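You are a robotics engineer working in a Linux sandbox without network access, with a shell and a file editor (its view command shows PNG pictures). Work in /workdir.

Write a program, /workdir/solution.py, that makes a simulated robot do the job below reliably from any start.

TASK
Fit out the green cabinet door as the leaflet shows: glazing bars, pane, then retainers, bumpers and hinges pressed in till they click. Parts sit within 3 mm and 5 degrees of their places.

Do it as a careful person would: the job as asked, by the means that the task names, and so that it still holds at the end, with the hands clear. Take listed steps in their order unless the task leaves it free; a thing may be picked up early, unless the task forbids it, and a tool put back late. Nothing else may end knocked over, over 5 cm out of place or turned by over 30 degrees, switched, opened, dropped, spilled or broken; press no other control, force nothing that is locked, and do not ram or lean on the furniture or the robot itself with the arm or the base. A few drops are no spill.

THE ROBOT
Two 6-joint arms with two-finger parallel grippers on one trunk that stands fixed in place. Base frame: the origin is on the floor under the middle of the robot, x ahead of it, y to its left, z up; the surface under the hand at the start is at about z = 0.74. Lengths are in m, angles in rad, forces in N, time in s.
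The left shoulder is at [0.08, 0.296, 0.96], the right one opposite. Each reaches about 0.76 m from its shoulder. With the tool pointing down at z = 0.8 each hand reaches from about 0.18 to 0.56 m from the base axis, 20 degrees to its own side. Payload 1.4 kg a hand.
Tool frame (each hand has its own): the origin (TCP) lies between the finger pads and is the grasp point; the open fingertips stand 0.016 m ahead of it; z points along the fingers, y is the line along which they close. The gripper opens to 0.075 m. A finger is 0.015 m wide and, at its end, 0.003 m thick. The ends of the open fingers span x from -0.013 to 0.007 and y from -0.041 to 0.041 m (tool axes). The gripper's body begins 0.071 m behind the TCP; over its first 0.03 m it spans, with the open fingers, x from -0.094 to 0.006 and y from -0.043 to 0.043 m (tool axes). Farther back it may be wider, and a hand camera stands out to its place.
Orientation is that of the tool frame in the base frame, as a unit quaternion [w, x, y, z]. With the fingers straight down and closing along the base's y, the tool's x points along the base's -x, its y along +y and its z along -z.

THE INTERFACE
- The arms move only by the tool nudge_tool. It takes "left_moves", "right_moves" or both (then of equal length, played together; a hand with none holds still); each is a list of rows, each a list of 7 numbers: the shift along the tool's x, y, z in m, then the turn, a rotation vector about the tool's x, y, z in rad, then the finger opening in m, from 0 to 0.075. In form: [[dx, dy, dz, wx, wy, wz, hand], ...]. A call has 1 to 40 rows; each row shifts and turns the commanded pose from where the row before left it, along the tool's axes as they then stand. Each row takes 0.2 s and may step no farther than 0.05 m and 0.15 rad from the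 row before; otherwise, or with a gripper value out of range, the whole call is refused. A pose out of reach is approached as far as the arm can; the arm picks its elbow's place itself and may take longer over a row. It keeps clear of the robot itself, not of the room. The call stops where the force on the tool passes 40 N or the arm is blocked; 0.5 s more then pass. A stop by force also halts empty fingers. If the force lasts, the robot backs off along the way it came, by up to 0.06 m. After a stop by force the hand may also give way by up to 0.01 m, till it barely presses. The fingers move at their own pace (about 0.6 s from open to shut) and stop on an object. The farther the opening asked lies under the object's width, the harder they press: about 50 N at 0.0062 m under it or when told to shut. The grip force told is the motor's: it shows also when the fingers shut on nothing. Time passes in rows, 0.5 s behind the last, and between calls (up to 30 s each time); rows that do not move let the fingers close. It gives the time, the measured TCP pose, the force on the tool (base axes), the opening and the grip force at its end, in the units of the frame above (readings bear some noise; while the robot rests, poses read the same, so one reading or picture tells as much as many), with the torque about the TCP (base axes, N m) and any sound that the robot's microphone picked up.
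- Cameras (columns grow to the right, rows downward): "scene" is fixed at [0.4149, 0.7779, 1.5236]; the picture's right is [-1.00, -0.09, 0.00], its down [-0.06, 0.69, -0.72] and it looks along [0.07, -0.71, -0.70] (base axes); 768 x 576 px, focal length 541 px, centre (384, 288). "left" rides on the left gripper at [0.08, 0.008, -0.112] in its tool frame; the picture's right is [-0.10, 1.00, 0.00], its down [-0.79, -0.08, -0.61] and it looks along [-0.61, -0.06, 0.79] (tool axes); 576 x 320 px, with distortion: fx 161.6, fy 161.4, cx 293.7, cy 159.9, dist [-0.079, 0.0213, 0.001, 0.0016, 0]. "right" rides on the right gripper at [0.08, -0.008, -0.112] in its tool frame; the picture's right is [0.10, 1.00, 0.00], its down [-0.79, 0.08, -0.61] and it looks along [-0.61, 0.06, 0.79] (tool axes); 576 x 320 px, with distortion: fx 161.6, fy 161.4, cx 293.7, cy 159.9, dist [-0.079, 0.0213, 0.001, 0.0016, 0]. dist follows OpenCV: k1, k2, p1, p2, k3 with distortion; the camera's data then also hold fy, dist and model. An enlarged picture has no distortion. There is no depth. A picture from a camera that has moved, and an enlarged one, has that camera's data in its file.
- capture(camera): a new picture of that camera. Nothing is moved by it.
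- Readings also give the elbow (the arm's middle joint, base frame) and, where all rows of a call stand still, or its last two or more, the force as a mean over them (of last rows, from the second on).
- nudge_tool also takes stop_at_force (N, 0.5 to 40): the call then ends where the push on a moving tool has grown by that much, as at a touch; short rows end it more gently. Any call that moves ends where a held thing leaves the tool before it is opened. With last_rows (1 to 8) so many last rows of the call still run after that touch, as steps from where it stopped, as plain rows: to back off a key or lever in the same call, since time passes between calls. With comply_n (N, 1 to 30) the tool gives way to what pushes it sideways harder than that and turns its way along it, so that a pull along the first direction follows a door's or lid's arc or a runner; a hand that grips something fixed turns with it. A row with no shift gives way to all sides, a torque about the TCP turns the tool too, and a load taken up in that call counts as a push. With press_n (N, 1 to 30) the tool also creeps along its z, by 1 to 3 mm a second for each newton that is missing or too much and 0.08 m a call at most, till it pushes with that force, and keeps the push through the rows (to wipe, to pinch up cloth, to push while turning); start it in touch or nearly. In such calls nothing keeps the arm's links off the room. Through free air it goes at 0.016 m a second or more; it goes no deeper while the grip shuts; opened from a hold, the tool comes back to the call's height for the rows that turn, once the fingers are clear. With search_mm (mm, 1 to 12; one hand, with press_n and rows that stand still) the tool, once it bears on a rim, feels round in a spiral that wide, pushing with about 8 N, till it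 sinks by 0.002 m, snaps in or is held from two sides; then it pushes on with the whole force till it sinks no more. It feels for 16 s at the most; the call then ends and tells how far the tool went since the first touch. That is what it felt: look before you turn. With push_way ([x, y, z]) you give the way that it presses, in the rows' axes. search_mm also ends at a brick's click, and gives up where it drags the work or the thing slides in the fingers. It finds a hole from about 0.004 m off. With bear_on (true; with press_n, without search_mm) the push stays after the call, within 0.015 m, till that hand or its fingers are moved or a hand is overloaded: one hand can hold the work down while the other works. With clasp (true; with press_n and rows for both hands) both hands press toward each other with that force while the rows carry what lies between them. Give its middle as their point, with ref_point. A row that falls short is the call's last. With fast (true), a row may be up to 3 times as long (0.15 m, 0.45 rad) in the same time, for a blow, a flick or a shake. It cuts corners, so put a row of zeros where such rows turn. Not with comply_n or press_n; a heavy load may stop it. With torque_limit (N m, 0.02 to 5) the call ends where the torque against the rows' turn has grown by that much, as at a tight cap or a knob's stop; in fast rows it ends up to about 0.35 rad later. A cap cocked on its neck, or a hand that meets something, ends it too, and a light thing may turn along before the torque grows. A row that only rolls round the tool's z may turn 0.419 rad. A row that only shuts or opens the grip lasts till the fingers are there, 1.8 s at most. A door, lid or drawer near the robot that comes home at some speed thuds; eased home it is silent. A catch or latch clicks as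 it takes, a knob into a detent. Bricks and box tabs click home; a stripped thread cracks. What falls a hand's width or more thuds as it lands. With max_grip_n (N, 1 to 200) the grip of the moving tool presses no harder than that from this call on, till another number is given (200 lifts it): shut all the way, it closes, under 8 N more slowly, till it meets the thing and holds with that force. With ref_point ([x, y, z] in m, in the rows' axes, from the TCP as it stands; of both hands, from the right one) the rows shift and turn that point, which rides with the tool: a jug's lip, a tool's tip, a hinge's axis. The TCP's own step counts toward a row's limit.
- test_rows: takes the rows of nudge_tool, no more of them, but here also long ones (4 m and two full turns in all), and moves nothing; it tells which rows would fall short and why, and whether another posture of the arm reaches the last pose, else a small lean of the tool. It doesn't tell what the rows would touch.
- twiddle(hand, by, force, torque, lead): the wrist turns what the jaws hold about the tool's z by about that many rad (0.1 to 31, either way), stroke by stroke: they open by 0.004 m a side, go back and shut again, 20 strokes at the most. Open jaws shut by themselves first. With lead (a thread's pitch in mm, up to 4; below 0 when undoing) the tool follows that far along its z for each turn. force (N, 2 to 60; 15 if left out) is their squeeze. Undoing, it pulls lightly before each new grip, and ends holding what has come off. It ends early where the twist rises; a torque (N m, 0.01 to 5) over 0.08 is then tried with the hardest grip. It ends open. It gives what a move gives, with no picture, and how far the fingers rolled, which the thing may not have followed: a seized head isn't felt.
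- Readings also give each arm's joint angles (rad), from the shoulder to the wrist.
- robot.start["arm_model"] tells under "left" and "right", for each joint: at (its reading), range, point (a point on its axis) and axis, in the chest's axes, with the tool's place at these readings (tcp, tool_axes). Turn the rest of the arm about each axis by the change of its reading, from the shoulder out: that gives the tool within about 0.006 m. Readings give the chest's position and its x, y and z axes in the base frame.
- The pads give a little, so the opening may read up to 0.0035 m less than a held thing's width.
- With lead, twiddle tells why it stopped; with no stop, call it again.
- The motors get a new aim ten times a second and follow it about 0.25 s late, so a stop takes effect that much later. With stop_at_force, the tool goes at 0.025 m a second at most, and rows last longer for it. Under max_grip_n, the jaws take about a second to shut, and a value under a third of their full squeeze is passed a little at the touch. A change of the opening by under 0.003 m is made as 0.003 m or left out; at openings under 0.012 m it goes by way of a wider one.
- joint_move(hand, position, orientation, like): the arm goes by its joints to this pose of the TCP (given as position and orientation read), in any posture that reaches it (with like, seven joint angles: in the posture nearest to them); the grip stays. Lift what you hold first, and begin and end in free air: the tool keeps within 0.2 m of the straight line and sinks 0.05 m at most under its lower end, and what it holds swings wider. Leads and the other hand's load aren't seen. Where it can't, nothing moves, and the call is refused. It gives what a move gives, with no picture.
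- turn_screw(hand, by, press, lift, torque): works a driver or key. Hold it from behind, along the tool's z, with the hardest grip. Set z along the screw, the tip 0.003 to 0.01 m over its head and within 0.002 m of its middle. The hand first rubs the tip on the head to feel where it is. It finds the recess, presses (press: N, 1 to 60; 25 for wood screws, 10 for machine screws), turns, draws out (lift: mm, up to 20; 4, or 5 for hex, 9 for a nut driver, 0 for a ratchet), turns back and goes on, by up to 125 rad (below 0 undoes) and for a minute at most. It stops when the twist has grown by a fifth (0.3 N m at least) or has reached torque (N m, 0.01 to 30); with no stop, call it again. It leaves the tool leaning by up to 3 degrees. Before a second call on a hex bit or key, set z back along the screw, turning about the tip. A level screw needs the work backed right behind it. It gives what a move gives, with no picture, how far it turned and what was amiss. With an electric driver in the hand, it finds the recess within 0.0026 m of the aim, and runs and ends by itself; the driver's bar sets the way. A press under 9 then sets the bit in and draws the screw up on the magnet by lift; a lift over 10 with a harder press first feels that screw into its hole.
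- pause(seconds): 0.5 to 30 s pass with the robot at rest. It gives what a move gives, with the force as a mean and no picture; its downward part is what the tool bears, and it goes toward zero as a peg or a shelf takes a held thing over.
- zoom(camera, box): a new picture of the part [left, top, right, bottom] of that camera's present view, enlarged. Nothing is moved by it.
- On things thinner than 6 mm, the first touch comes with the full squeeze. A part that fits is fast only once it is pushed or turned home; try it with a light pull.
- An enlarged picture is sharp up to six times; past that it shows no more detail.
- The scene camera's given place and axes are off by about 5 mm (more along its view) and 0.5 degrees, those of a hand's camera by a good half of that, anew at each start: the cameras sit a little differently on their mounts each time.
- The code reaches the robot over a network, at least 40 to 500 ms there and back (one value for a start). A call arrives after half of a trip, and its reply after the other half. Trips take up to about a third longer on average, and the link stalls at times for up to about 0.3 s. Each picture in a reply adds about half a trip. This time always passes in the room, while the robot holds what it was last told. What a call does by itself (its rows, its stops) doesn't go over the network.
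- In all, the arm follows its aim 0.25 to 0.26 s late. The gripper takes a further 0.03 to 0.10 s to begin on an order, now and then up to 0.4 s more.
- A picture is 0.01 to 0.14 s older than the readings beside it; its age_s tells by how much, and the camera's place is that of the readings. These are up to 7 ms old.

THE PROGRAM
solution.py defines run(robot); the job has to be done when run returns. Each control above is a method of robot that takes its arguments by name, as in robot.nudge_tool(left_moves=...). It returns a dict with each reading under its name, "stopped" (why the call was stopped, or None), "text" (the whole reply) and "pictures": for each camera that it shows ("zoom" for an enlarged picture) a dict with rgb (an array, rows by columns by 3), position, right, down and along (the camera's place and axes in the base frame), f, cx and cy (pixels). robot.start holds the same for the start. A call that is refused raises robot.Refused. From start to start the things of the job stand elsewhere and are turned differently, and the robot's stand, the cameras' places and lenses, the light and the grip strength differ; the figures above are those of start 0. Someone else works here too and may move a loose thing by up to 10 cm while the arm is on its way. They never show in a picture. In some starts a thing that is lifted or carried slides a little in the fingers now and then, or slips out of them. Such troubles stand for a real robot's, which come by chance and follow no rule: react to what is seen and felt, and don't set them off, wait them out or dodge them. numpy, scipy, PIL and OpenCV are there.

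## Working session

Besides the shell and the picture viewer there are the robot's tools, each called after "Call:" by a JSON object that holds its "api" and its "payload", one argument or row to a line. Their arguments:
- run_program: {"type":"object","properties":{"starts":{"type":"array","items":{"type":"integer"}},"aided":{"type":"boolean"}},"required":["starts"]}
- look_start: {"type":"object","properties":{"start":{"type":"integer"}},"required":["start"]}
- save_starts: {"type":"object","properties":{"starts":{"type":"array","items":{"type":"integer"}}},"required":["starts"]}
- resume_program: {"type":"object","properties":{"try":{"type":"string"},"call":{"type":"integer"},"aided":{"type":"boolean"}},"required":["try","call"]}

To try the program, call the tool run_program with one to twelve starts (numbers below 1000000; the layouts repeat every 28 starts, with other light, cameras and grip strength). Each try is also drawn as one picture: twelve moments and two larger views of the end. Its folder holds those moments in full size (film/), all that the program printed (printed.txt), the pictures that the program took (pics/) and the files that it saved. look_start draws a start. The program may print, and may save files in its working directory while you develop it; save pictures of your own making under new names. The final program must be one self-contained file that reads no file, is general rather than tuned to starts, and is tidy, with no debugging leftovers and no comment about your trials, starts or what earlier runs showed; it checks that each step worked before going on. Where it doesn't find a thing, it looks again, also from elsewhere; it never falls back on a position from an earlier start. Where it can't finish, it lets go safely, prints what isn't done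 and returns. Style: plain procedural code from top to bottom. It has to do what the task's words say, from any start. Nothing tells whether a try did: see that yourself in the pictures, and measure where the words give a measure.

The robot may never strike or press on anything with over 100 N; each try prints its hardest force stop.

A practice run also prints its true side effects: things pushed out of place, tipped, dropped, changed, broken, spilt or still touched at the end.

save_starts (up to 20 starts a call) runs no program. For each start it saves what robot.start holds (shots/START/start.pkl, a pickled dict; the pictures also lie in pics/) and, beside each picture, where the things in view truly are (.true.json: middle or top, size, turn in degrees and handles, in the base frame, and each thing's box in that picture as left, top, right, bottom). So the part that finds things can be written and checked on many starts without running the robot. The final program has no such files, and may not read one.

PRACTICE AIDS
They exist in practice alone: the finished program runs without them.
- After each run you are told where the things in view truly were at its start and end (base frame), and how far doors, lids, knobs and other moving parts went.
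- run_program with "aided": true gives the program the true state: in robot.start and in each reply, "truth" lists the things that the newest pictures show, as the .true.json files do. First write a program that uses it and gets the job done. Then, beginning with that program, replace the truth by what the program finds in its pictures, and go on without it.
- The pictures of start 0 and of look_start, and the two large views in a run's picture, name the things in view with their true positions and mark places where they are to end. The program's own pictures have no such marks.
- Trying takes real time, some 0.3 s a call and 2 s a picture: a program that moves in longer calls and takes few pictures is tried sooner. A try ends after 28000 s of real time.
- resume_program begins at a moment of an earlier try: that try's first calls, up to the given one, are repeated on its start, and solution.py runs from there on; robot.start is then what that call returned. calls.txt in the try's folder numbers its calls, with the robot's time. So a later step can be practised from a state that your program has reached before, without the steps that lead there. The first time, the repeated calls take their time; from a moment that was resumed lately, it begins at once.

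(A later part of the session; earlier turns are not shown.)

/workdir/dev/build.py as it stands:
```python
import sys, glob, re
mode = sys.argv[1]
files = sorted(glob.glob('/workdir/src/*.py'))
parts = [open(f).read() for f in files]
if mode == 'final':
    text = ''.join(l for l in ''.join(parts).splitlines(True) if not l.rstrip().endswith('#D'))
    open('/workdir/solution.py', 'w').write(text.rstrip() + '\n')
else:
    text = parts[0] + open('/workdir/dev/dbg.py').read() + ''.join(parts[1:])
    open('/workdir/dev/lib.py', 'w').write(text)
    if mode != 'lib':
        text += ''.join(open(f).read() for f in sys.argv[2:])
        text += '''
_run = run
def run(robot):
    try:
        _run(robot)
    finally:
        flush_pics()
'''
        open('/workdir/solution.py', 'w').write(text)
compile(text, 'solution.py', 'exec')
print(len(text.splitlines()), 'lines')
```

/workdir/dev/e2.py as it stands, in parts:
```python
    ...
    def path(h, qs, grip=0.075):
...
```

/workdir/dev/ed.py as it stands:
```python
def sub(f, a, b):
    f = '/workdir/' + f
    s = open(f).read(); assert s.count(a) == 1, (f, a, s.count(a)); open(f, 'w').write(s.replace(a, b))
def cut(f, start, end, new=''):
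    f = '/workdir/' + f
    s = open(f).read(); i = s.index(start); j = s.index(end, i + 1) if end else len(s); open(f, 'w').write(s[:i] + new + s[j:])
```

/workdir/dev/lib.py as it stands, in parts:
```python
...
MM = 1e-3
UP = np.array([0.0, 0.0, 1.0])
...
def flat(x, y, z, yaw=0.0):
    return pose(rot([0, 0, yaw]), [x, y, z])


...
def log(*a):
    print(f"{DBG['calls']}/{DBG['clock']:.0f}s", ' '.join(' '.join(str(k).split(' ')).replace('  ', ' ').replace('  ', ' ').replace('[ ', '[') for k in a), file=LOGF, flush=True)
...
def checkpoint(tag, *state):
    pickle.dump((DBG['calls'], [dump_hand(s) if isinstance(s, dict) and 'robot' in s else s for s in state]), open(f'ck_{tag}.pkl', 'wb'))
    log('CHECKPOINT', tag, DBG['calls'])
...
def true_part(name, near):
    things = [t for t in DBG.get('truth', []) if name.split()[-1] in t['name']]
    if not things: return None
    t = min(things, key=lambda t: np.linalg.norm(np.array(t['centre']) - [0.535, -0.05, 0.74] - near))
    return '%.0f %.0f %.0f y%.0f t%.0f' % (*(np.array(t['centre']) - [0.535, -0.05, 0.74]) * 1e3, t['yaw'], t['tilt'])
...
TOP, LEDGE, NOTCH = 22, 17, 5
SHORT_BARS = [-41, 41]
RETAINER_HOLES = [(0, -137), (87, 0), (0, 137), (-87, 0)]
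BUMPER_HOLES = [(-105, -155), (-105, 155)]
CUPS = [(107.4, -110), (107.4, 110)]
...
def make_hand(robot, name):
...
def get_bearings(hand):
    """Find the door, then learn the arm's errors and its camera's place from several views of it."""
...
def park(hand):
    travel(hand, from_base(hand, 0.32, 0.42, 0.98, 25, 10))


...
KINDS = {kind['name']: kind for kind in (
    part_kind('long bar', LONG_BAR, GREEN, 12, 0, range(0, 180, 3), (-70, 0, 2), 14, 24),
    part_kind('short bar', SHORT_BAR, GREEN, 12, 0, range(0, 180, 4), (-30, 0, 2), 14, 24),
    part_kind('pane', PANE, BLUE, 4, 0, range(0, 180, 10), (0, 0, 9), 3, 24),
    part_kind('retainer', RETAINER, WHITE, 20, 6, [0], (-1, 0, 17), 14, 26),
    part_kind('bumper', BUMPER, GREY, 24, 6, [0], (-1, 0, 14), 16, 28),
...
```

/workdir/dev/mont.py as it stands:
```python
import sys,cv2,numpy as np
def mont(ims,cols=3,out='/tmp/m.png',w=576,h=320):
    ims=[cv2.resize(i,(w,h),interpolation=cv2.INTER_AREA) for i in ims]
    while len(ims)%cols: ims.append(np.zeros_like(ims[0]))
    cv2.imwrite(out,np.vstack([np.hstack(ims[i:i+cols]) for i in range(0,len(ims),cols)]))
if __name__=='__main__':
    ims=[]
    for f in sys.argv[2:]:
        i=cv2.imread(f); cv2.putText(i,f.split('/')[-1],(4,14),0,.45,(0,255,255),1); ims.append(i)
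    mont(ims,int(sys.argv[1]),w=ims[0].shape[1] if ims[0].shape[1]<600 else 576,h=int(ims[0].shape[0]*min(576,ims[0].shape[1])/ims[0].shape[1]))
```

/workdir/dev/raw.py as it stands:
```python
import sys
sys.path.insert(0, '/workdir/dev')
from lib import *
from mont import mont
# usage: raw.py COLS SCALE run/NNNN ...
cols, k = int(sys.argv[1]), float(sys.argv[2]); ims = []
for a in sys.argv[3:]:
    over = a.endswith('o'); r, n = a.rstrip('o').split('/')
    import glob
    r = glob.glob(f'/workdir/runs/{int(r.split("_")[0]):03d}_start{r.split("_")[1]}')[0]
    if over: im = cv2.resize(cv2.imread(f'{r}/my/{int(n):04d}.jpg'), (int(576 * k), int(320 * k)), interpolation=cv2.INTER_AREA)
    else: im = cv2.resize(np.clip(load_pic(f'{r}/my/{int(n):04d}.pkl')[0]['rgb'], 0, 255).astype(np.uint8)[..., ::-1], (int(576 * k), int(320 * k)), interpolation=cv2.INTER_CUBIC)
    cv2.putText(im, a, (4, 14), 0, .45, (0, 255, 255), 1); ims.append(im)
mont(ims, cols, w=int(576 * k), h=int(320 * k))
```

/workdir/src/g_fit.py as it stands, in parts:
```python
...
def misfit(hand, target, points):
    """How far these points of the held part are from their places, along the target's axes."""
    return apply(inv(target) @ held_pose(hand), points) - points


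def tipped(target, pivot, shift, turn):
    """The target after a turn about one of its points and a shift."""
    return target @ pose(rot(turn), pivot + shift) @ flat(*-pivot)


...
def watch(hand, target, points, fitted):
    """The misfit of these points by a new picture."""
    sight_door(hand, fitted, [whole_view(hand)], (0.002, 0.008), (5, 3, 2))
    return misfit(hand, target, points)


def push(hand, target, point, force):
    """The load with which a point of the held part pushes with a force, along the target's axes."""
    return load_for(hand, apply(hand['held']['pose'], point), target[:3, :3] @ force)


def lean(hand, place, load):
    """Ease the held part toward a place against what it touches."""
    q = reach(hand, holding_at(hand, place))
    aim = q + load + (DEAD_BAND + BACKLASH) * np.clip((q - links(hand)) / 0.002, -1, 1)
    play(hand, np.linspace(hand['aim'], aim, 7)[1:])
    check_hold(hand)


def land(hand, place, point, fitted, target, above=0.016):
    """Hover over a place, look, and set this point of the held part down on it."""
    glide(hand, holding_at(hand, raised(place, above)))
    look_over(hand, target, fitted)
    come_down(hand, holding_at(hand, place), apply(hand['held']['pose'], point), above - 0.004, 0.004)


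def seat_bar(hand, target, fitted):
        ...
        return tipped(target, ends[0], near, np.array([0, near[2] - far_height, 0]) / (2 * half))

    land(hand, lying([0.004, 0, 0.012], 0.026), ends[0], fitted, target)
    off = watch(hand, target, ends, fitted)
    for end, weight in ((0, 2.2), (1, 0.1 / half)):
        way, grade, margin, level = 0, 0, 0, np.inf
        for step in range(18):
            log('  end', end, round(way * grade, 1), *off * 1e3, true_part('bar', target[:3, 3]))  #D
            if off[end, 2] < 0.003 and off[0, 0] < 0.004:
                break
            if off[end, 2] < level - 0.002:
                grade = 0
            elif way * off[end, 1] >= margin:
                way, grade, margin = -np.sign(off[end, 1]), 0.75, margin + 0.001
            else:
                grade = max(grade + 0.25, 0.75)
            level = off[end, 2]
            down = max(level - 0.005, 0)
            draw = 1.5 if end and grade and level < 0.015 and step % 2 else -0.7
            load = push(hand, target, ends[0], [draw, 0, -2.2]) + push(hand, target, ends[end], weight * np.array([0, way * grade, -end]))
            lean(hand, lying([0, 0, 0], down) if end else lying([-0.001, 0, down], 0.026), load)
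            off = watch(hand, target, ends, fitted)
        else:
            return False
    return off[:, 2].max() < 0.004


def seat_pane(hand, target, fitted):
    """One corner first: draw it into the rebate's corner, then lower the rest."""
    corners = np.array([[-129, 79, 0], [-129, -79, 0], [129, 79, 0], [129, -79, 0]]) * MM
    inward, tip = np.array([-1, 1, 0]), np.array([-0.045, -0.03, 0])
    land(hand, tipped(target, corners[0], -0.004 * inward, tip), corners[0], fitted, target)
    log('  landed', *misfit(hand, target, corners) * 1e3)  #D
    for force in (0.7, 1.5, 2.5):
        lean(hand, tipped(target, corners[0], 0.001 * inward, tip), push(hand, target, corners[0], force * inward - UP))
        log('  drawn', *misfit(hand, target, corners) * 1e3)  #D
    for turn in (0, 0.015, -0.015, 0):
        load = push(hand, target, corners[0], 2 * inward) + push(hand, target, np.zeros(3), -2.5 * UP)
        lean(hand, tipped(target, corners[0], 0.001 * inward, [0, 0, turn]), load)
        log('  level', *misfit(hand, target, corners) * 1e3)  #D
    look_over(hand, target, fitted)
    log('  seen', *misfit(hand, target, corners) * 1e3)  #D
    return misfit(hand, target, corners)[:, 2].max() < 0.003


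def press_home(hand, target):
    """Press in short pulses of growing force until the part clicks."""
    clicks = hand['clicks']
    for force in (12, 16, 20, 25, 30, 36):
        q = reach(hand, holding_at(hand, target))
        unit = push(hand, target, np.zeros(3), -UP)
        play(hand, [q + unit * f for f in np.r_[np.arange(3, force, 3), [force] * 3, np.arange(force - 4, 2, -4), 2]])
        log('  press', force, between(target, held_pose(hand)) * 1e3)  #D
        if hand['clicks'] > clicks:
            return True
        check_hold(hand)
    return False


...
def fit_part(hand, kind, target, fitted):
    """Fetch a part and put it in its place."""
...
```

```bash
cd /workdir; python3 - <<'E'
import sys; sys.path.insert(0,'dev')
from ed import *
f='src/g_fit.py'
sub(f,'down = max(level - 0.005, 0)','down = max(level - (0.005 if level > 0.018 and not grade else 0.002), 0)')
sub(f,'if off[end, 2] < level - 0.002:','if off[end, 2] < level - 0.0015:')
sub(f,'''            if off[end, 2] < 0.003 and off[0, 0] < 0.004:''','''            if off[end, 2] < 0.002 and off[0, 0] < 0.004:''')
sub(f,'''    return off[:, 2].max() < 0.004
''','''    grip = hand['held']['kind']['grip']
    for aside in ((-2.5, 0) if half > 0.1 else (0,)):
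        lean(hand, target, push(hand, target, grip, [0, 0, -1.5 if aside else -3]) + push(hand, target, np.zeros(3), [0, aside, 0]))
    off = watch(hand, target, np.r_[ends, [grip]], fitted)
    log('  seated', *off * 1e3, true_part('bar', target[:3, 3]))  #D
    return off[:2, 2].max() < 0.004 and off[2, 2] < 0.0018
''')
cut(f,'def seat_pane','def press_home','''def seat_pane(hand, target, fitted):
    """One corner first: draw it into the rebate's corner, then lower the rest."""
    corners = np.array([[-129, 79, 0], [-129, -79, 0], [129, 79, 0], [129, -79, 0]]) * MM
    inward, tip = np.array([-1, 1, 0]), np.array([-0.04, -0.025, 0])
    land(hand, tipped(target, corners[0], -0.004 * inward, tip), corners[0], fitted, target, 0.025)
    log('  landed', *misfit(hand, target, corners) * 1e3)  #D
    for force in (0.7, 1.5, 2.2):
        lean(hand, tipped(target, corners[0], 0.001 * inward, tip), push(hand, target, corners[0], force * inward - 0.7 * UP))
        log('  drawn', *misfit(hand, target, corners) * 1e3)  #D
    for turn in (0, 0.015, -0.015, 0):
        load = push(hand, target, corners[0], 2 * inward * abs(turn != 0 or 0.5)) + push(hand, target, np.zeros(3), -2 * UP)
        lean(hand, tipped(target, corners[0], 0.001 * inward, [0, 0, turn]), load)
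        log('  level', *misfit(hand, target, corners) * 1e3)  #D
    lean(hand, target, push(hand, target, np.zeros(3), -2 * UP))
    off = watch(hand, target, corners, fitted)
    log('  seen', *off * 1e3, true_part('pane', target[:3, 3]))  #D
    return off[:, 2].max() < 0.0035


''')
E
cat > dev/e12.py <<'E'
def run(robot):
    left, right = make_hand(robot, 'left'), make_hand(robot, 'right')
    fitted = []
    try:
        park(right); get_bearings(left)
        fit_part(left, KINDS['long bar'], flat(0, 0, NOTCH * MM, -np.pi / 2), fitted)
        for y in SHORT_BARS:
            fit_part(left, KINDS['short bar'], flat(0, y * MM, NOTCH * MM), fitted)
        park(left); get_bearings(right)
        checkpoint('bars', left, right, fitted)
        fit_part(right, KINDS['pane'], flat(0, 0, LEDGE * MM, np.pi / 2), fitted)
        park(right)
        checkpoint('pane', left, right, fitted)
        for x, y in RETAINER_HOLES:
            fit_part(left, KINDS['retainer'], flat(x * MM, y * MM, 0.012), fitted)
        for x, y in BUMPER_HOLES:
            fit_part(left, KINDS['bumper'], flat(x * MM, y * MM, 0.0103), fitted)
        checkpoint('bumpers', left, right, fitted)
        fit_part(left, KINDS['hinge'], flat(*np.array(CUPS[1]) * MM, 0.010), fitted)
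        park(left)
    except Exception:
        import traceback; log('CRASH', traceback.format_exc()[-600:])
E
cat > dev/sum.sh <<'E'
#!/bin/bash
# usage: sum.sh RUN [pattern]
for d in $(ls -d /workdir/runs/$(printf %03d $1)_* | sort -V); do echo "== $(basename $d) $(tail -1 $d/log.txt | cut -d' ' -f1)"; grep "${2:-DONE\|TROUBLE\|AGAIN\|CRASH\|SLID\|Error\|!! [^N]}" $d/log.txt | cut -c1-${3:-130}; done
E
chmod +x dev/sum.sh; python3 dev/build.py dev dev/e12.py
```

```text
1180 lines
```

Call:
{"api": "run_program", "payload": {
  "starts": [0,3,14,7],
  "aided": true
}}

```text
start 0: the program ran to its end; ended at 480 s after 386 calls; force stops 0; side effects: short bar1 is still touched; picture: runs/018_start0/film.png
truly, at the start (base frame, m): long glazing bar middle [0.542, 0.179, 0.746], turned -3.0 degrees; short glazing bar middle [0.529, 0.218, 0.746], turned -91.0 degrees; short glazing bar middle [0.45, 0.289, 0.746], turned -86.0 degrees; clear pane middle [0.542, -0.391, 0.757], turned -24.0 degrees; glass retainer middle [0.396, 0.443, 0.758], turned -108.0 degrees; glass retainer middle [0.445, 0.426, 0.758], turned -108.0 degrees; glass retainer middle [0.495, 0.41, 0.758], turned -108.0 degrees; glass retainer middle [0.381, 0.397, 0.758], turned -108.0 degrees; stem bumper middle [0.43, 0.381, 0.757], turned -108.0 degrees; stem bumper middle [0.48, 0.365, 0.757], turned -108.0 degrees; cup hinge middle [0.655, 0.258, 0.78], turned -116.0 degrees; cup hinge middle [0.592, 0.398, 0.78], turned -95.0 degrees; fittings block middle [0.438, 0.404, 0.748], turned -108.0 degrees; green door frame middle [0.535, -0.05, 0.751], turned -90.0 degrees
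truly, at the end (base frame, m): long glazing bar middle [0.534, -0.049, 0.751], turned -90.0 degrees; short glazing bar middle [0.529, 0.218, 0.746], turned -91.0 degrees; short glazing bar middle [0.534, -0.09, 0.757], turned -90.0 degrees; clear pane middle [0.542, -0.391, 0.757], turned -24.0 degrees; glass retainer middle [0.396, 0.443, 0.758], turned -108.0 degrees; glass retainer middle [0.445, 0.426, 0.758], turned -108.0 degrees; glass retainer middle [0.495, 0.41, 0.758], turned -108.0 degrees; glass retainer middle [0.381, 0.397, 0.758], turned -108.0 degrees; stem bumper middle [0.43, 0.381, 0.757], turned -108.0 degrees; stem bumper middle [0.48, 0.365, 0.757], turned -108.0 degrees; cup hinge middle [0.655, 0.258, 0.78], turned -116.0 degrees; cup hinge middle [0.592, 0.398, 0.78], turned -95.0 degrees; green door frame middle [0.534, -0.049, 0.751], turned -90.0 degrees; leaflet middle [0.864, -0.099, 0.873], turned -103.0 degrees

start 3: the program ran to its end; ended at 946 s after 553 calls; force stops 0; side effects: glass button2 is still touched; picture: runs/018_start3/film.png
truly, at the start (base frame, m): long glazing bar middle [0.521, 0.196, 0.746], turned -2.0 degrees; short glazing bar middle [0.516, 0.152, 0.746], turned -90.0 degrees; short glazing bar middle [0.457, 0.291, 0.746], turned -85.0 degrees; clear pane middle [0.436, -0.38, 0.757], turned -5.0 degrees; glass retainer middle [0.39, 0.399, 0.758], turned -92.0 degrees; glass retainer middle [0.442, 0.398, 0.758], turned -92.0 degrees; glass retainer middle [0.494, 0.396, 0.758], turned -92.0 degrees; glass retainer middle [0.388, 0.352, 0.758], turned -92.0 degrees; stem bumper middle [0.44, 0.35, 0.757], turned -92.0 degrees; stem bumper middle [0.492, 0.348, 0.757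], turned -92.0 degrees; cup hinge middle [0.711, 0.226, 0.78], turned -79.0 degrees; cup hinge middle [0.61, 0.361, 0.78], turned -91.0 degrees; green door frame middle [0.535, -0.05, 0.751], turned -90.0 degrees; fittings block middle [0.441, 0.374, 0.748], turned -92.0 degrees
truly, at the end (base frame, m): long glazing bar middle [0.536, -0.051, 0.751], turned -90.0 degrees; short glazing bar middle [0.536, -0.092, 0.751], turned -90.0 degrees; short glazing bar middle [0.536, -0.01, 0.751], turned -90.0 degrees; clear pane middle [0.537, -0.051, 0.774], turned 90.0 degrees; glass retainer middle [0.622, -0.051, 0.766], turned -139.0 degrees; glass retainer middle [0.655, -0.112, 0.774], turned -125.0 degrees; glass retainer middle [0.629, -0.055, 0.784], turned -132.0 degrees; glass retainer middle [0.536, -0.188, 0.765], turned -150.0 degrees; stem bumper middle [0.438, 0.35, 0.757], turned -91.0 degrees; stem bumper middle [0.49, 0.349, 0.757], turned -91.0 degrees; cup hinge middle [0.711, 0.226, 0.78], turned -79.0 degrees; cup hinge middle [0.61, 0.361, 0.78], turned -91.0 degrees; green door frame middle [0.536, -0.051, 0.751], turned -90.0 degrees; leaflet middle [0.875, -0.08, 0.873], turned -84.0 degrees

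start 14: the program ran to its end; ended at 458 s after 315 calls; force stops 0; side effects: short bar1 is still touched; picture: runs/018_start14/film.png
truly, at the start (base frame, m): long glazing bar middle [0.471, 0.196, 0.746], turned 2.0 degrees; short glazing bar middle [0.554, 0.238, 0.746], turned -93.0 degrees; short glazing bar middle [0.476, 0.288, 0.746], turned -96.0 degrees; clear pane middle [0.645, -0.394, 0.757], turned -29.0 degrees; glass retainer middle [0.458, 0.429, 0.758], turned -106.0 degrees; glass retainer middle [0.508, 0.415, 0.758], turned -106.0 degrees; glass retainer middle [0.558, 0.401, 0.758], turned -106.0 degrees; glass retainer middle [0.445, 0.383, 0.758], turned -106.0 degrees; stem bumper middle [0.495, 0.369, 0.757], turned -106.0 degrees; stem bumper middle [0.545, 0.355, 0.757], turned -106.0 degrees; cup hinge middle [0.691, 0.283, 0.78], turned -93.0 degrees; cup hinge middle [0.647, 0.398, 0.78], turned -71.0 degrees; fittings block middle [0.501, 0.392, 0.748], turned -106.0 degrees; green door frame middle [0.535, -0.05, 0.751], turned -90.0 degrees
truly, at the end (base frame, m): long glazing bar middle [0.534, -0.05, 0.751], turned -90.0 degrees; short glazing bar middle [0.554, 0.238, 0.746], turned -93.0 degrees; short glazing bar middle [0.535, -0.092, 0.751], turned -90.0 degrees; clear pane middle [0.645, -0.394, 0.757], turned -29.0 degrees; glass retainer middle [0.458, 0.429, 0.758], turned -106.0 degrees; glass retainer middle [0.508, 0.415, 0.758], turned -106.0 degrees; glass retainer middle [0.558, 0.401, 0.758], turned -106.0 degrees; glass retainer middle [0.445, 0.383, 0.758], turned -106.0 degrees; stem bumper middle [0.495, 0.369, 0.757], turned -106.0 degrees; stem bumper middle [0.545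, 0.355, 0.757], turned -106.0 degrees; cup hinge middle [0.691, 0.283, 0.78], turned -93.0 degrees; cup hinge middle [0.647, 0.398, 0.78], turned -71.0 degrees; green door frame middle [0.534, -0.05, 0.751], turned -90.0 degrees; leaflet middle [0.834, -0.018, 0.873], turned -75.0 degrees

start 7: the program ran to its end; ended at 373 s after 243 calls; force stops 0; side effects: short bar1 is still touched; picture: runs/018_start7/film.png
truly, at the start (base frame, m): long glazing bar middle [0.498, 0.176, 0.746], turned 2.0 degrees; short glazing bar middle [0.507, 0.228, 0.746], turned -77.0 degrees; short glazing bar middle [0.47, 0.292, 0.746], turned -87.0 degrees; clear pane middle [0.654, -0.369, 0.757], turned 16.0 degrees; glass retainer middle [0.351, 0.417, 0.758], turned -101.0 degrees; glass retainer middle [0.402, 0.407, 0.758], turned -101.0 degrees; glass retainer middle [0.453, 0.397, 0.758], turned -101.0 degrees; glass retainer middle [0.342, 0.37, 0.758], turned -101.0 degrees; stem bumper middle [0.393, 0.36, 0.757], turned -101.0 degrees; stem bumper middle [0.444, 0.35, 0.757], turned -101.0 degrees; cup hinge middle [0.684, 0.263, 0.78], turned -68.0 degrees; cup hinge middle [0.681, 0.395, 0.78], turned -78.0 degrees; fittings block middle [0.397, 0.383, 0.748], turned -101.0 degrees; green door frame middle [0.535, -0.05, 0.751], turned -90.0 degrees
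truly, at the end (base frame, m): long glazing bar middle [0.535, -0.051, 0.751], turned -90.0 degrees; short glazing bar middle [0.507, 0.228, 0.746], turned -77.0 degrees; short glazing bar middle [0.546, -0.099, 0.764], turned -90.0 degrees; clear pane middle [0.654, -0.369, 0.757], turned 16.0 degrees; glass retainer middle [0.351, 0.417, 0.758], turned -101.0 degrees; glass retainer middle [0.402, 0.407, 0.758], turned -101.0 degrees; glass retainer middle [0.453, 0.397, 0.758], turned -101.0 degrees; glass retainer middle [0.342, 0.37, 0.758], turned -101.0 degrees; stem bumper middle [0.393, 0.36, 0.757], turned -101.0 degrees; stem bumper middle [0.444, 0.35, 0.757], turned -101.0 degrees; cup hinge middle [0.684, 0.263, 0.78], turned -68.0 degrees; cup hinge middle [0.681, 0.395, 0.78], turned -78.0 degrees; green door frame middle [0.534, -0.051, 0.751], turned -90.0 degrees; leaflet middle [0.882, 0.008, 0.873], turned -85.0 degrees
```

```bash
cd /workdir; dev/sum.sh 18
```

```text
== 018_start0 
70/97s DONE long bar -1 1 11 y-90 t0
91/134s SLID
146/200s AGAIN
213/277s AGAIN
276/351s AGAIN
333/418s AGAIN
386/480s AGAIN
386/480s TROUBLE the short bar would not go in
386/480s CRASH Traceback (most recent call last):
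== 018_start3 
77/125s DONE long bar 0 0 11 y-90 t0
144/230s DONE short bar 0 -41 11 y-90 t0
166/269s SLID
217/342s AGAIN
267/413s DONE short bar 0 42 11 y-90 t0
322/513s AGAIN
343/550s DONE pane -1 1 34 y90 t0
373/617s  !! stopped in row 11 (left hand): the arm was blocked; the commanded pose is now the measured one ['heard: snap']
377/621s DONE retainer -1 -136 25 y-150 t0
403/674s  !! stopped in row 5 (left hand): the held thing left the tool; the commanded pose is now the measured one []
403/674s TROUBLE the retainer is not in the fingers
435/736s AGAIN
446/755s AGAIN
458/776s AGAIN
468/793s AGAIN
475/802s  !! stopped in row 3 (left hand): the held thing left the tool; the commanded pose is now the measured one []
476/805s TROUBLE the retainer is not in the fingers
510/869s AGAIN
519/886s AGAIN
528/902s AGAIN
540/923s AGAIN
553/946s AGAIN
553/946s TROUBLE the retainer would not go in
553/946s CRASH Traceback (most recent call last):
== 018_start7 
84/135s DONE long bar -1 1 11 y-90 t0
104/174s SLID
144/231s AGAIN
188/294s AGAIN
236/362s AGAIN
239/364s SLID
243/372s TROUBLE a pose is out of reach
243/372s CRASH ^^^^^^^^^^^^^^^^^^^^^^^^^^^^^^^^^^^^^^^^^^^^^^^^
== 018_start14 
73/116s DONE long bar 0 1 11 y-90 t0
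93/153s SLID
133/210s AGAIN
175/267s AGAIN
217/324s AGAIN
267/392s AGAIN
315/457s AGAIN
315/457s TROUBLE the short bar would not go in
315/457s CRASH Traceback (most recent call last):
```

```bash
cd /workdir; for s in 0 14 7; do grep -B12 -A2 -m1 SLID runs/018_start$s/log.txt | grep "held\|at \[\|width" | cut -c1-170; done; sed -n '/^343.*DONE pane/,/^446/p' runs/018_start3/log.txt | grep -v "door\|part 0" | cut -c1-150; python3 dev/raw.py 2 1.3 18_0/86o 18_0/91o 18_14/88o 18_14/93o
```

```text
83/122s  width 0.0131 50.0 [-16.5 -0.2 35.6]
86/125s  held 0.66 104 [-0. -0. 0.2 -0.6 1.1 3. ] slid 0.68 109 [-0.2 -0.1 -0.1 -1.5 5.4 1.6]
91/134s  held 0.48 50 [0.2 -0.2 0.1 -0.3 0.6 1.5] slid 0.75 59 [3.5 -0.3 6.7 -0.3 -97.4 1.2]
91/134s  at [7.3 1.5 41.1 8.3 -187.6 -8.7] truth 5 -39 45 y-90 t5
85/141s  width 0.0127 60.0 [-16.1 -0.2 35.2]
88/144s  held 0.56 87 [0.5 -0. 0.3 2. 1.7 -2. ] slid 0.63 94 [2.8 0. 0.4 3.3 -0.2 -0.7]
93/153s  held 0.46 54 [0.6 -0. 0.3 2.2 1.5 -2.8] slid 0.75 65 [4.5 -0.1 7.7 0.9 -109.9 -0.9]
93/153s  at [7.3 2.2 40.8 9.2 -195. -6.7] truth 5 -39 44 y-90 t5
96/161s  width 0.0128 57.9 [-15.2 -0.6 35.6]
99/164s  held 0.5 72 [-0.1 0.1 0.3 0.2 1.2 -5.4] slid 0.59 75 [3.7 0.3 9.1 1.2 -138.1 -3.4]
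104/174s  held 0.44 46 [0.1 0.2 0.2 -0.9 0.8 -2.3] slid 0.96 71 [2.2 0.2 11.  1.1 -156.2 -1.7]
104/174s  at [5.  1.6 43.  3.8 -234.7 -3.6] truth 4 -40 42 y-90 t5
343/550s DONE pane -1 1 34 y90 t0
346/560s CHECKPOINT pane 346
348/562s  part 1.0 43 [-42.6 447.2 5.7] [2. -0.6 -0.3 0. 0. -0. ]
348/562s  part 1.0 36 [-148.7 402.6 5.9] [1.9 0.8 -0.1 -0. 0.1 0. ]
348/562s  part 1.0 45 [-94.7 449.3 5.8] [1.9 1.6 -0.2 -0. 0. 0. ]
348/562s  part 1.0 37 [-146.9 451.3 6. ] [1.7 1.5 -0. -0.1 0. 0. ]
348/562s PICK retainer [-148.7 402.6 5.9] yaw 10 tilt 49
357/580s  grasp miss [-0.1 -0.1 -0.9 -3.1 7.7 0.4]
358/582s  width 0.0118 55.1 [17.5 0.1 26.9]
360/585s  lifted [1.6 -13.2 -15. 14. 6.2 -1.2] [-0. -3.7 -4.6 -16.1 -0. 0. ]
361/585s  held 0.31 38 [0.8 0.6 0.9 0.8 -0. 0. ] slid 0.49 57 [4.7 0.2 0.6 -6.6 53. -0. ]
363/594s  travel lead [3.9 24.1 -28.8 15.4 0.8 0.2]
363/594s CHECKPOINT carried4 363
366/596s  held 0.23 26 [0.6 0.4 0.5 0.3 0.4 -0. ] slid 0.46 52 [0.5 0.4 2.1 -2.6 16.6 -0. ]
366/596s  at [-1.9 -1.8 19.1 3.4 14.9 -1.1] truth -3 -134 46 y-151 t6
368/602s  peg [1.6 0.7 10.8 15.5 -0.5 2.1]
369/604s  peg [-0.4 -2.3 3.8 -4.3 -0.1 -1.3]
370/607s  press 12 [1. -2.6 -0.4 -3.8 -17.5 -4.8]
371/610s  press 16 [0.8 -2.6 -0.7 -4.1 -10.5 -5. ]
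372/614s  press 20 [0.1 -2.7 -0.6 -4.2 -1.6 -5.1]
373/617s  !! stopped in row 11 (left hand): the arm was blocked; the commanded pose is now the measured one ['heard: snap']
373/617s  press 25 [1. -3.2 -2.9 -4.7 -16.2 -9.5]
377/621s DONE retainer -1 -136 25 y-150 t0
381/630s  part 1.0 40 [-42.2 445.8 5.8] [1.2 1.1 -0.2 -0. 0. -0. ]
381/630s  part 1.0 42 [-94.3 448.1 5.7] [1.2 1.4 -0.3 -0. -0. -0. ]
381/630s  part 1.0 40 [-146.7 450.4 5.9] [0.8 1.7 -0.1 -0.1 0.1 0. ]
381/630s PICK retainer [-146.7 450.4 5.9] yaw 18 tilt 45
390/648s  grasp miss [-0.8 -0.2 -1.9 6.8 3. 1.7]
391/650s  width 0.0118 55.0 [15.4 0.2 27.4]
393/653s  lifted [-2.7 -20.4 -13.4 22.1 -7.8 -3. ] [-0. -3.9 -4.5 -14.8 -0.1 0. ]
394/653s  held 0.21 25 [0.2 0.5 0.1 -0.4 0.1 -0. ] slid 0.43 49 [4.1 0.3 0.5 -3.4 53.2 -0. ]
396/661s CHECKPOINT carried5 396
399/663s  held 0.22 25 [0.3 0.5 0.2 -0.5 0.2 -0. ] slid 0.35 40 [1.5 0.5 1.5 -2.5 20.1 -0. ]
399/663s  at [0.3 -0.9 24.6 2.6 3. -4.2] truth 86 2 51 y-144 t7
401/670s  peg [3.3 -0. 13.3 5.9 -7.7 -0.9]
402/672s  peg [-2.2 -1.9 4.3 -6.9 8.3 1.7]
403/674s  !! stopped in row 5 (left hand): the held thing left the tool; the commanded pose is now the measured one []
403/674s  press 12 [-6. -2.8 -4.1 -9.9 15.1 -2.3]
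403/674s TROUBLE the retainer is not in the fingers
410/686s  part 1.0 44 [-94.3 448.4 5.8] [2.5 -0.1 -0.2 -0. 0. -0. ]
410/686s  part 1.0 39 [-42.1 446. 5.7] [0.7 -0.5 -0.3 0. -0. 0. ]
410/686s PICK retainer [-94.3 448.4 5.8] yaw 15 tilt 45
413/694s  part 1.0 146 [-96.6 447.9 6.4] [-2.3 0.2 0.6 3.4 0.4 0. ]
417/701s  grasp miss [0.3 0. -0.7 0.7 6.7 1.5]
418/702s  width 0.0118 54.7 [17.1 -0. 27.5]
420/706s  lifted [-3.1 -15.9 -15.6 19.5 -1.4 -3.4] [-0. -4.5 -4.4 -14.7 0. 0. ]
421/706s  held 0.33 41 [-0.3 1.2 -0.1 -2.5 -0.2 -0. ] slid 0.44 48 [2.6 -0.1 0.3 -3.7 35.7 -0. ]
423/713s  travel lead [5.7 24.5 -29.5 22.3 -0.3 0.4]
423/713s CHECKPOINT carried5 423
426/716s  held 0.36 44 [-0.3 1.3 -0.1 -2.6 -0.2 0. ] slid 0.32 40 [-0.8 1.3 0.2 -5.8 -7.5 0. ]
426/716s  at [-0.1 -0.5 25.2 -4.2 -4.8 -6.2] truth 88 -1 26 y-148 t0
430/725s  peg [9.4 -0.4 22.8 -7.3 -39.8 2.5]
431/727s  peg [7.2 -0.1 23.4 -3.3 -29.3 -0.3]
432/729s  peg [6.6 0.1 22.9 -1.9 -27.4 -1.7]
433/731s  peg [5.9 -0.4 23.2 -1.6 -23.9 -2.1]
434/734s  peg [5.2 -0.4 22.9 -1.6 -22.1 -2.1]
435/736s AGAIN
438/737s  held 0.22 26 [-0.8 0.5 -0.5 -2.2 -0.5 -0. ] slid 0.29 32 [1.3 1.2 -0.1 -1. -74.6 0. ]
438/737s  at [5.1 -0.6 23.5 -0.5 -22. -0.7] truth 87 -1 26 y-146 t0
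441/744s  peg [6.4 0. 16.7 1.6 -28.8 1.3]
442/747s  peg [5.2 -0.7 17.6 -1. -18.4 -1.2]
443/749s  peg [4.9 -0.4 17.1 0. -18.3 -0.2]
444/751s  peg [4.9 -0.4 17.1 0.2 -19.2 -0.1]
445/753s  peg [4.9 -0.4 17. 0.2 -19.7 -0. ]
446/755s AGAIN
```

View /tmp/m.png

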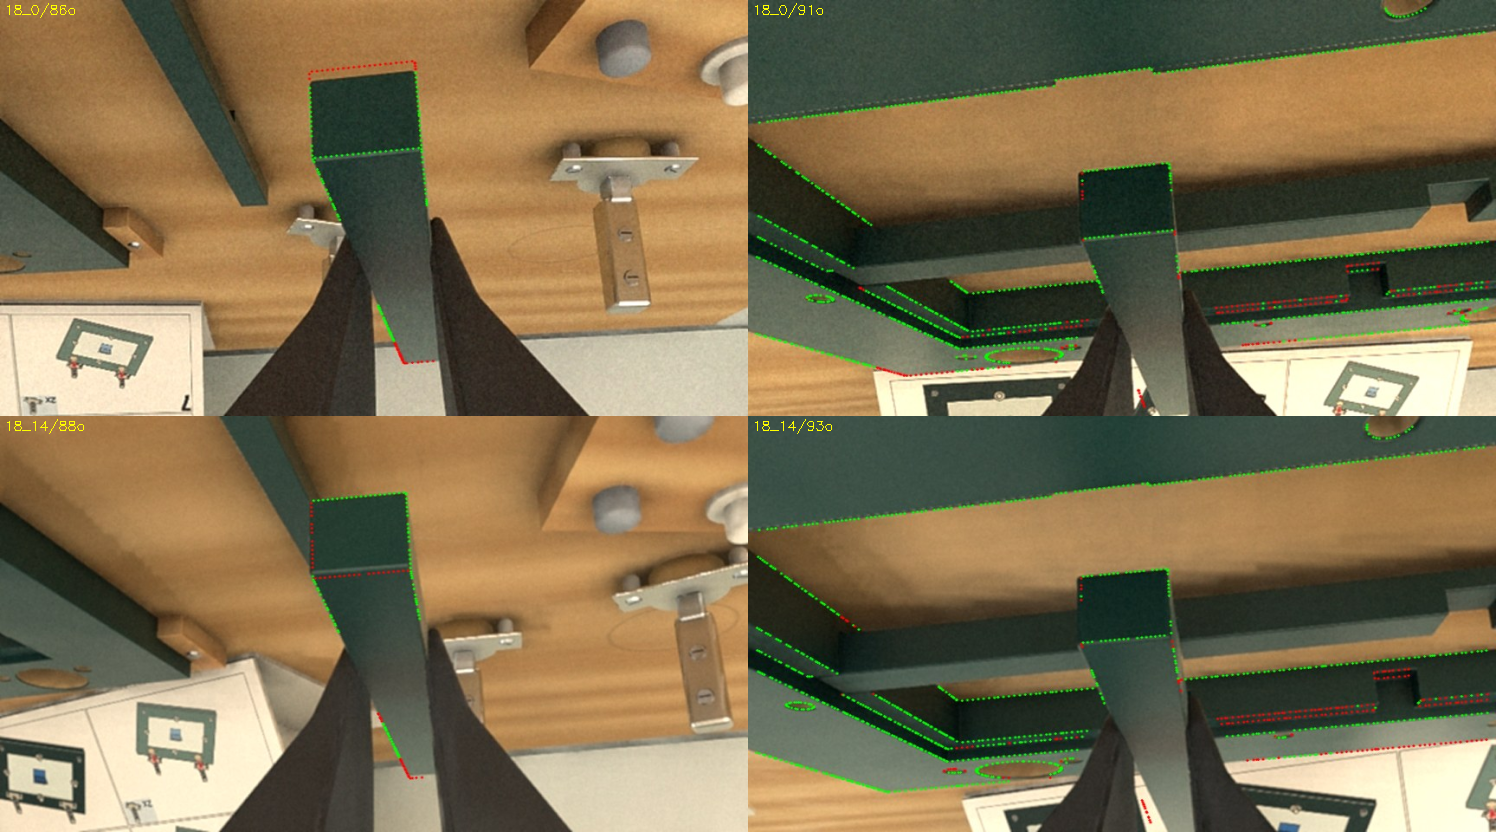

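```bash
cd /workdir; ls runs/018_start3/my | awk -F. '$1>350 && $1<400 && $2=="pkl"{printf $1" "}'; python3 dev/raw.py 2 1.3 18_3/353o 18_3/361o 18_3/366o 18_3/394o 18_3/399 18_3/421o
```

```text
0351 0353 0361 0365 0366 0377 0381 0384 0386 0394 0398 0399 
```

View /tmp/m.png

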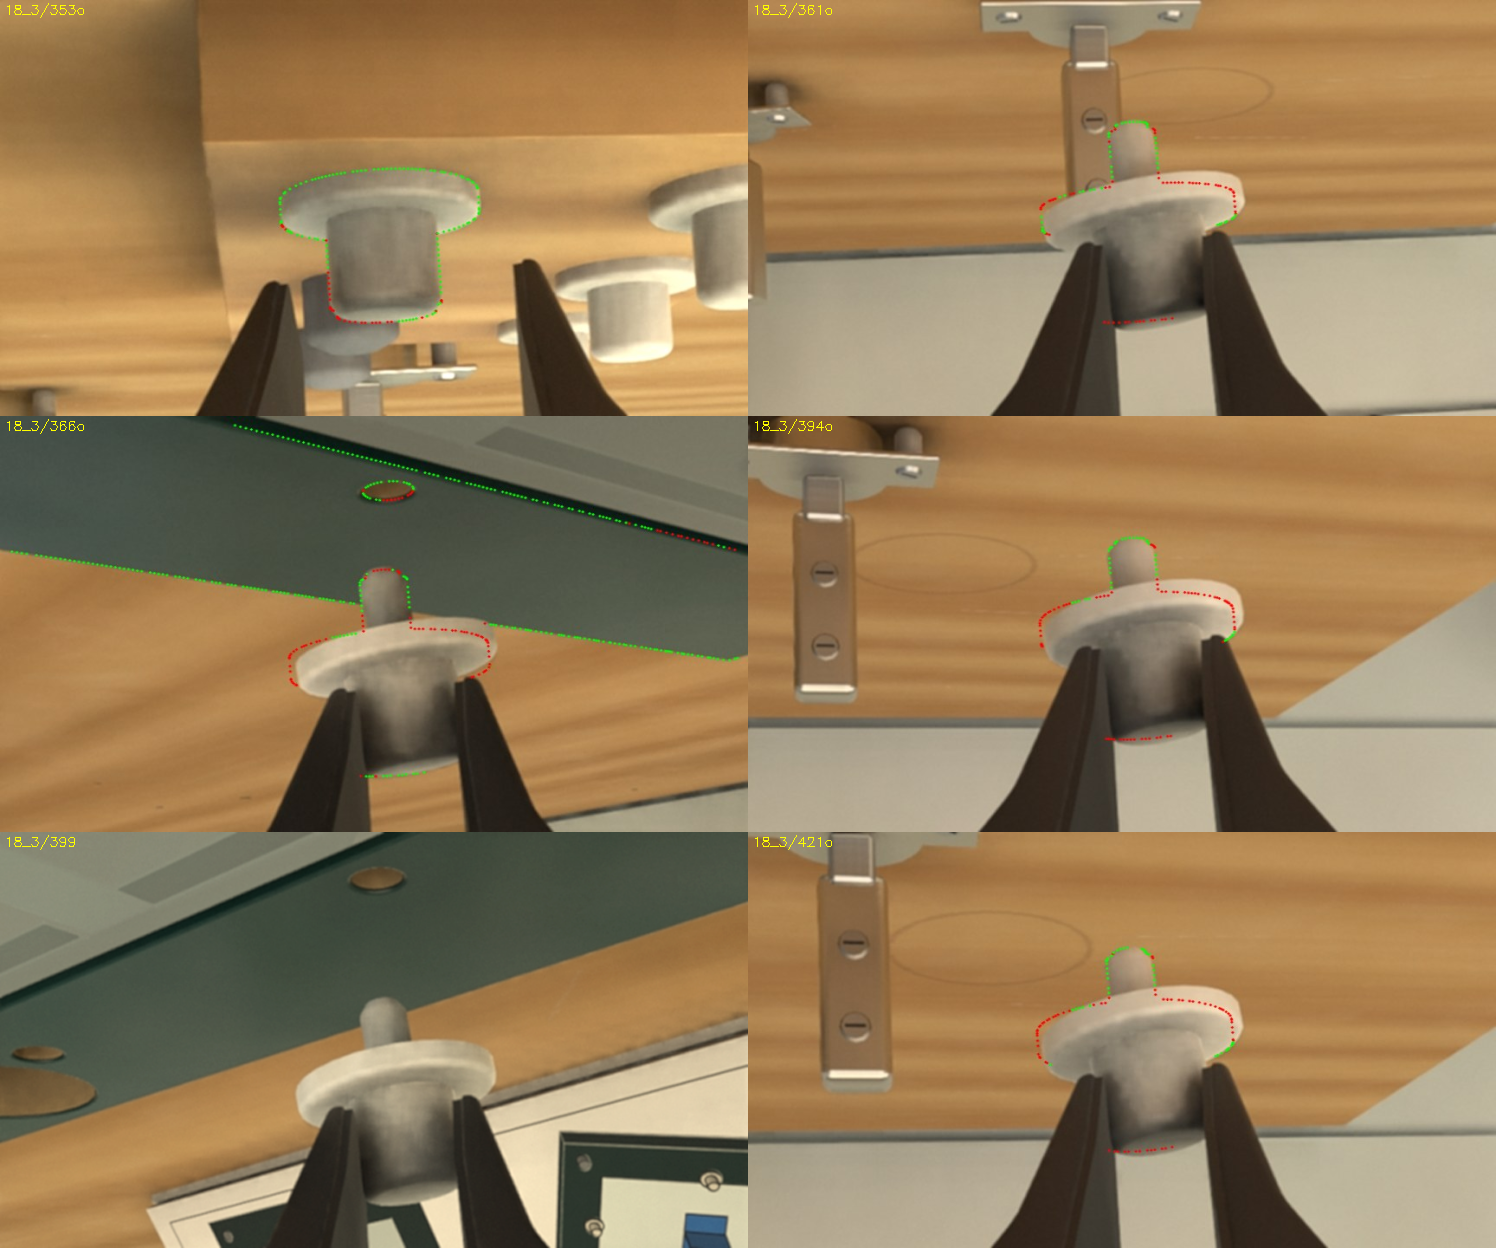

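```bash
cd /workdir; for r in 009_start0 009_start13 010_start14; do echo $r; grep -A22 "PICK retainer" runs/$r/log.txt | grep "PICK\|width\|held\| at \[\|grasp" | cut -c1-140 | tail -7; grep -h "'retainer', RET" runs/$r/solution.py; done; sed -n '/^468/,/^528/p' runs/018_start3/log.txt | grep "at \[\|width\|press\|grasp" | cut -c1-140; grep -h "at \[" runs/018_start3/log.txt | sed -n 1,12p | cut -c1-100
```

```text
009_start0
73/95s PICK retainer [-155.5 451.6 5.8] yaw 18 tilt 29
82/108s  width 0.0225 49.8 [12.1 0.1 28.3]
86/114s PICK bumper [-106.6 434.1 5.9] yaw 13 tilt 29
95/130s PICK hinge [57.4 451.3 -0.1] yaw -5 tilt 47
103/142s  width 0.0175 49.8 [41.3 0.1 43.8]
106/145s  held 1.0 67 [1. -0.3 -2.9 -2.1 -6.3 1.4]
113/154s  held 1.0 58 [0.3 -0. -0.1 0.2 0.4 -0.3]
    part_kind('retainer', RETAINER, WHITE, 20, 6, [0], (-1, 0, 14.5), 14, 26),
009_start13
44/74s  width 0.0226 56.8 [13.4 0.1 27.5]
48/82s PICK bumper [-114.1 422.5 5.7] yaw 12 tilt 29
57/99s PICK hinge [96.2 371.1 -0. ] yaw -21 tilt 45
64/111s  width 0.0173 56.7 [42.3 -0.5 44.3]
67/114s  held 1.0 64 [0.5 -0.5 0.7 -5.2 13.3 -0.1]
74/124s  held 1.0 56 [1.2 0. -3.1 -0.3 -20.2 -2.5]
74/124s  at [-1.4 -0.6 29.8 1.5 -10.9 0.5] truth (array([104., 109., 79.]), -90.0, 2)
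    part_kind('retainer', RETAINER, WHITE, 20, 6, [0], (-1, 0, 14.5), 14, 26),
010_start14
35/58s  held 0.69 88 [-0.3 -0.1 1.1 12. 9.3 -0. ]
39/66s  held 0.49 40 [1.1 -0.2 0. 0.1 -24.8 -0. ]
39/66s  at [-2.9 -0.3 29.2 -1.8 4.9 -0.6] truth (array([84., 2., 54.]), -151.0, 1)
42/69s  held 0.45 41 [0.7 -0.1 -0.2 0. -0.7 -0. ]
42/69s  at [1.2 -0.2 18.8 -1.6 -3.9 0.1] truth (array([87., 0., 43.]), -151.0, 1)
51/81s  held 0.54 54 [-0. 0. 0. 1.3 -1.7 -0. ]
51/81s  at [5.7 2.5 9.9 0.8 -29.9 2.8] truth (array([92., 0., 35.]), -151.0, 2)
    part_kind('retainer', RETAINER, WHITE, 20, 6, [0], (-1, 0, 17), 14, 26),
471/795s  at [4.1 0.3 20.4 -0.3 -16.4 -1.9] truth 88 -1 26 y-121 t3
492/835s  grasp miss [-0. 1.1 -0.3 17.9 2.4 9. ]
493/837s  width 0.0118 54.7 [17.1 -1.1 28.1]
501/850s  at [-0.7 -0.4 24.6 0.8 -3.7 -9. ] truth 88 -1 26 y-129 t0
513/871s  at [3.3 0.1 24.7 -1.5 -11.1 2.1] truth 87 -1 26 y-124 t0
522/887s  at [3.3 0.3 24.9 3.9 -16.1 1.1] truth 88 -1 26 y-124 t0
44/75s  at [0.7 -2.3 33.8 -3.1 -46.4 7.7] truth -2 0 45 y-89 t3
96/161s  at [3.6 1.8 35.3 6.1 -83.6 -8.7] truth 4 -37 46 y-91 t5
166/269s  at [3.7 -0.2 30.4 4. -60.4 -16.8] truth 4 41 43 y-90 t5
220/345s  at [1.5 -0.8 30.1 -3. -74.7 -9.6] truth 1 42 44 y-90 t8
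311/489s  at [0.5 4.1 16.8 -10.4 -6.5 -0. ] truth -5 1 51 y90 t1
325/515s  at [0.2 6.7 14.9 -3. -6.7 9.6] truth -8 1 48 y90 t0
366/596s  at [-1.9 -1.8 19.1 3.4 14.9 -1.1] truth -3 -134 46 y-151 t6
399/663s  at [0.3 -0.9 24.6 2.6 3. -4.2] truth 86 2 51 y-144 t7
426/716s  at [-0.1 -0.5 25.2 -4.2 -4.8 -6.2] truth 88 -1 26 y-148 t0
438/737s  at [5.1 -0.6 23.5 -0.5 -22. -0.7] truth 87 -1 26 y-146 t0
449/756s  at [5. 1.5 20.1 -1.6 -18.7 -0.9] truth 87 -1 26 y-131 t4
461/777s  at [5.6 -0.7 19.4 -1.9 -22.1 -3. ] truth 87 -1 26 y-131 t0
```

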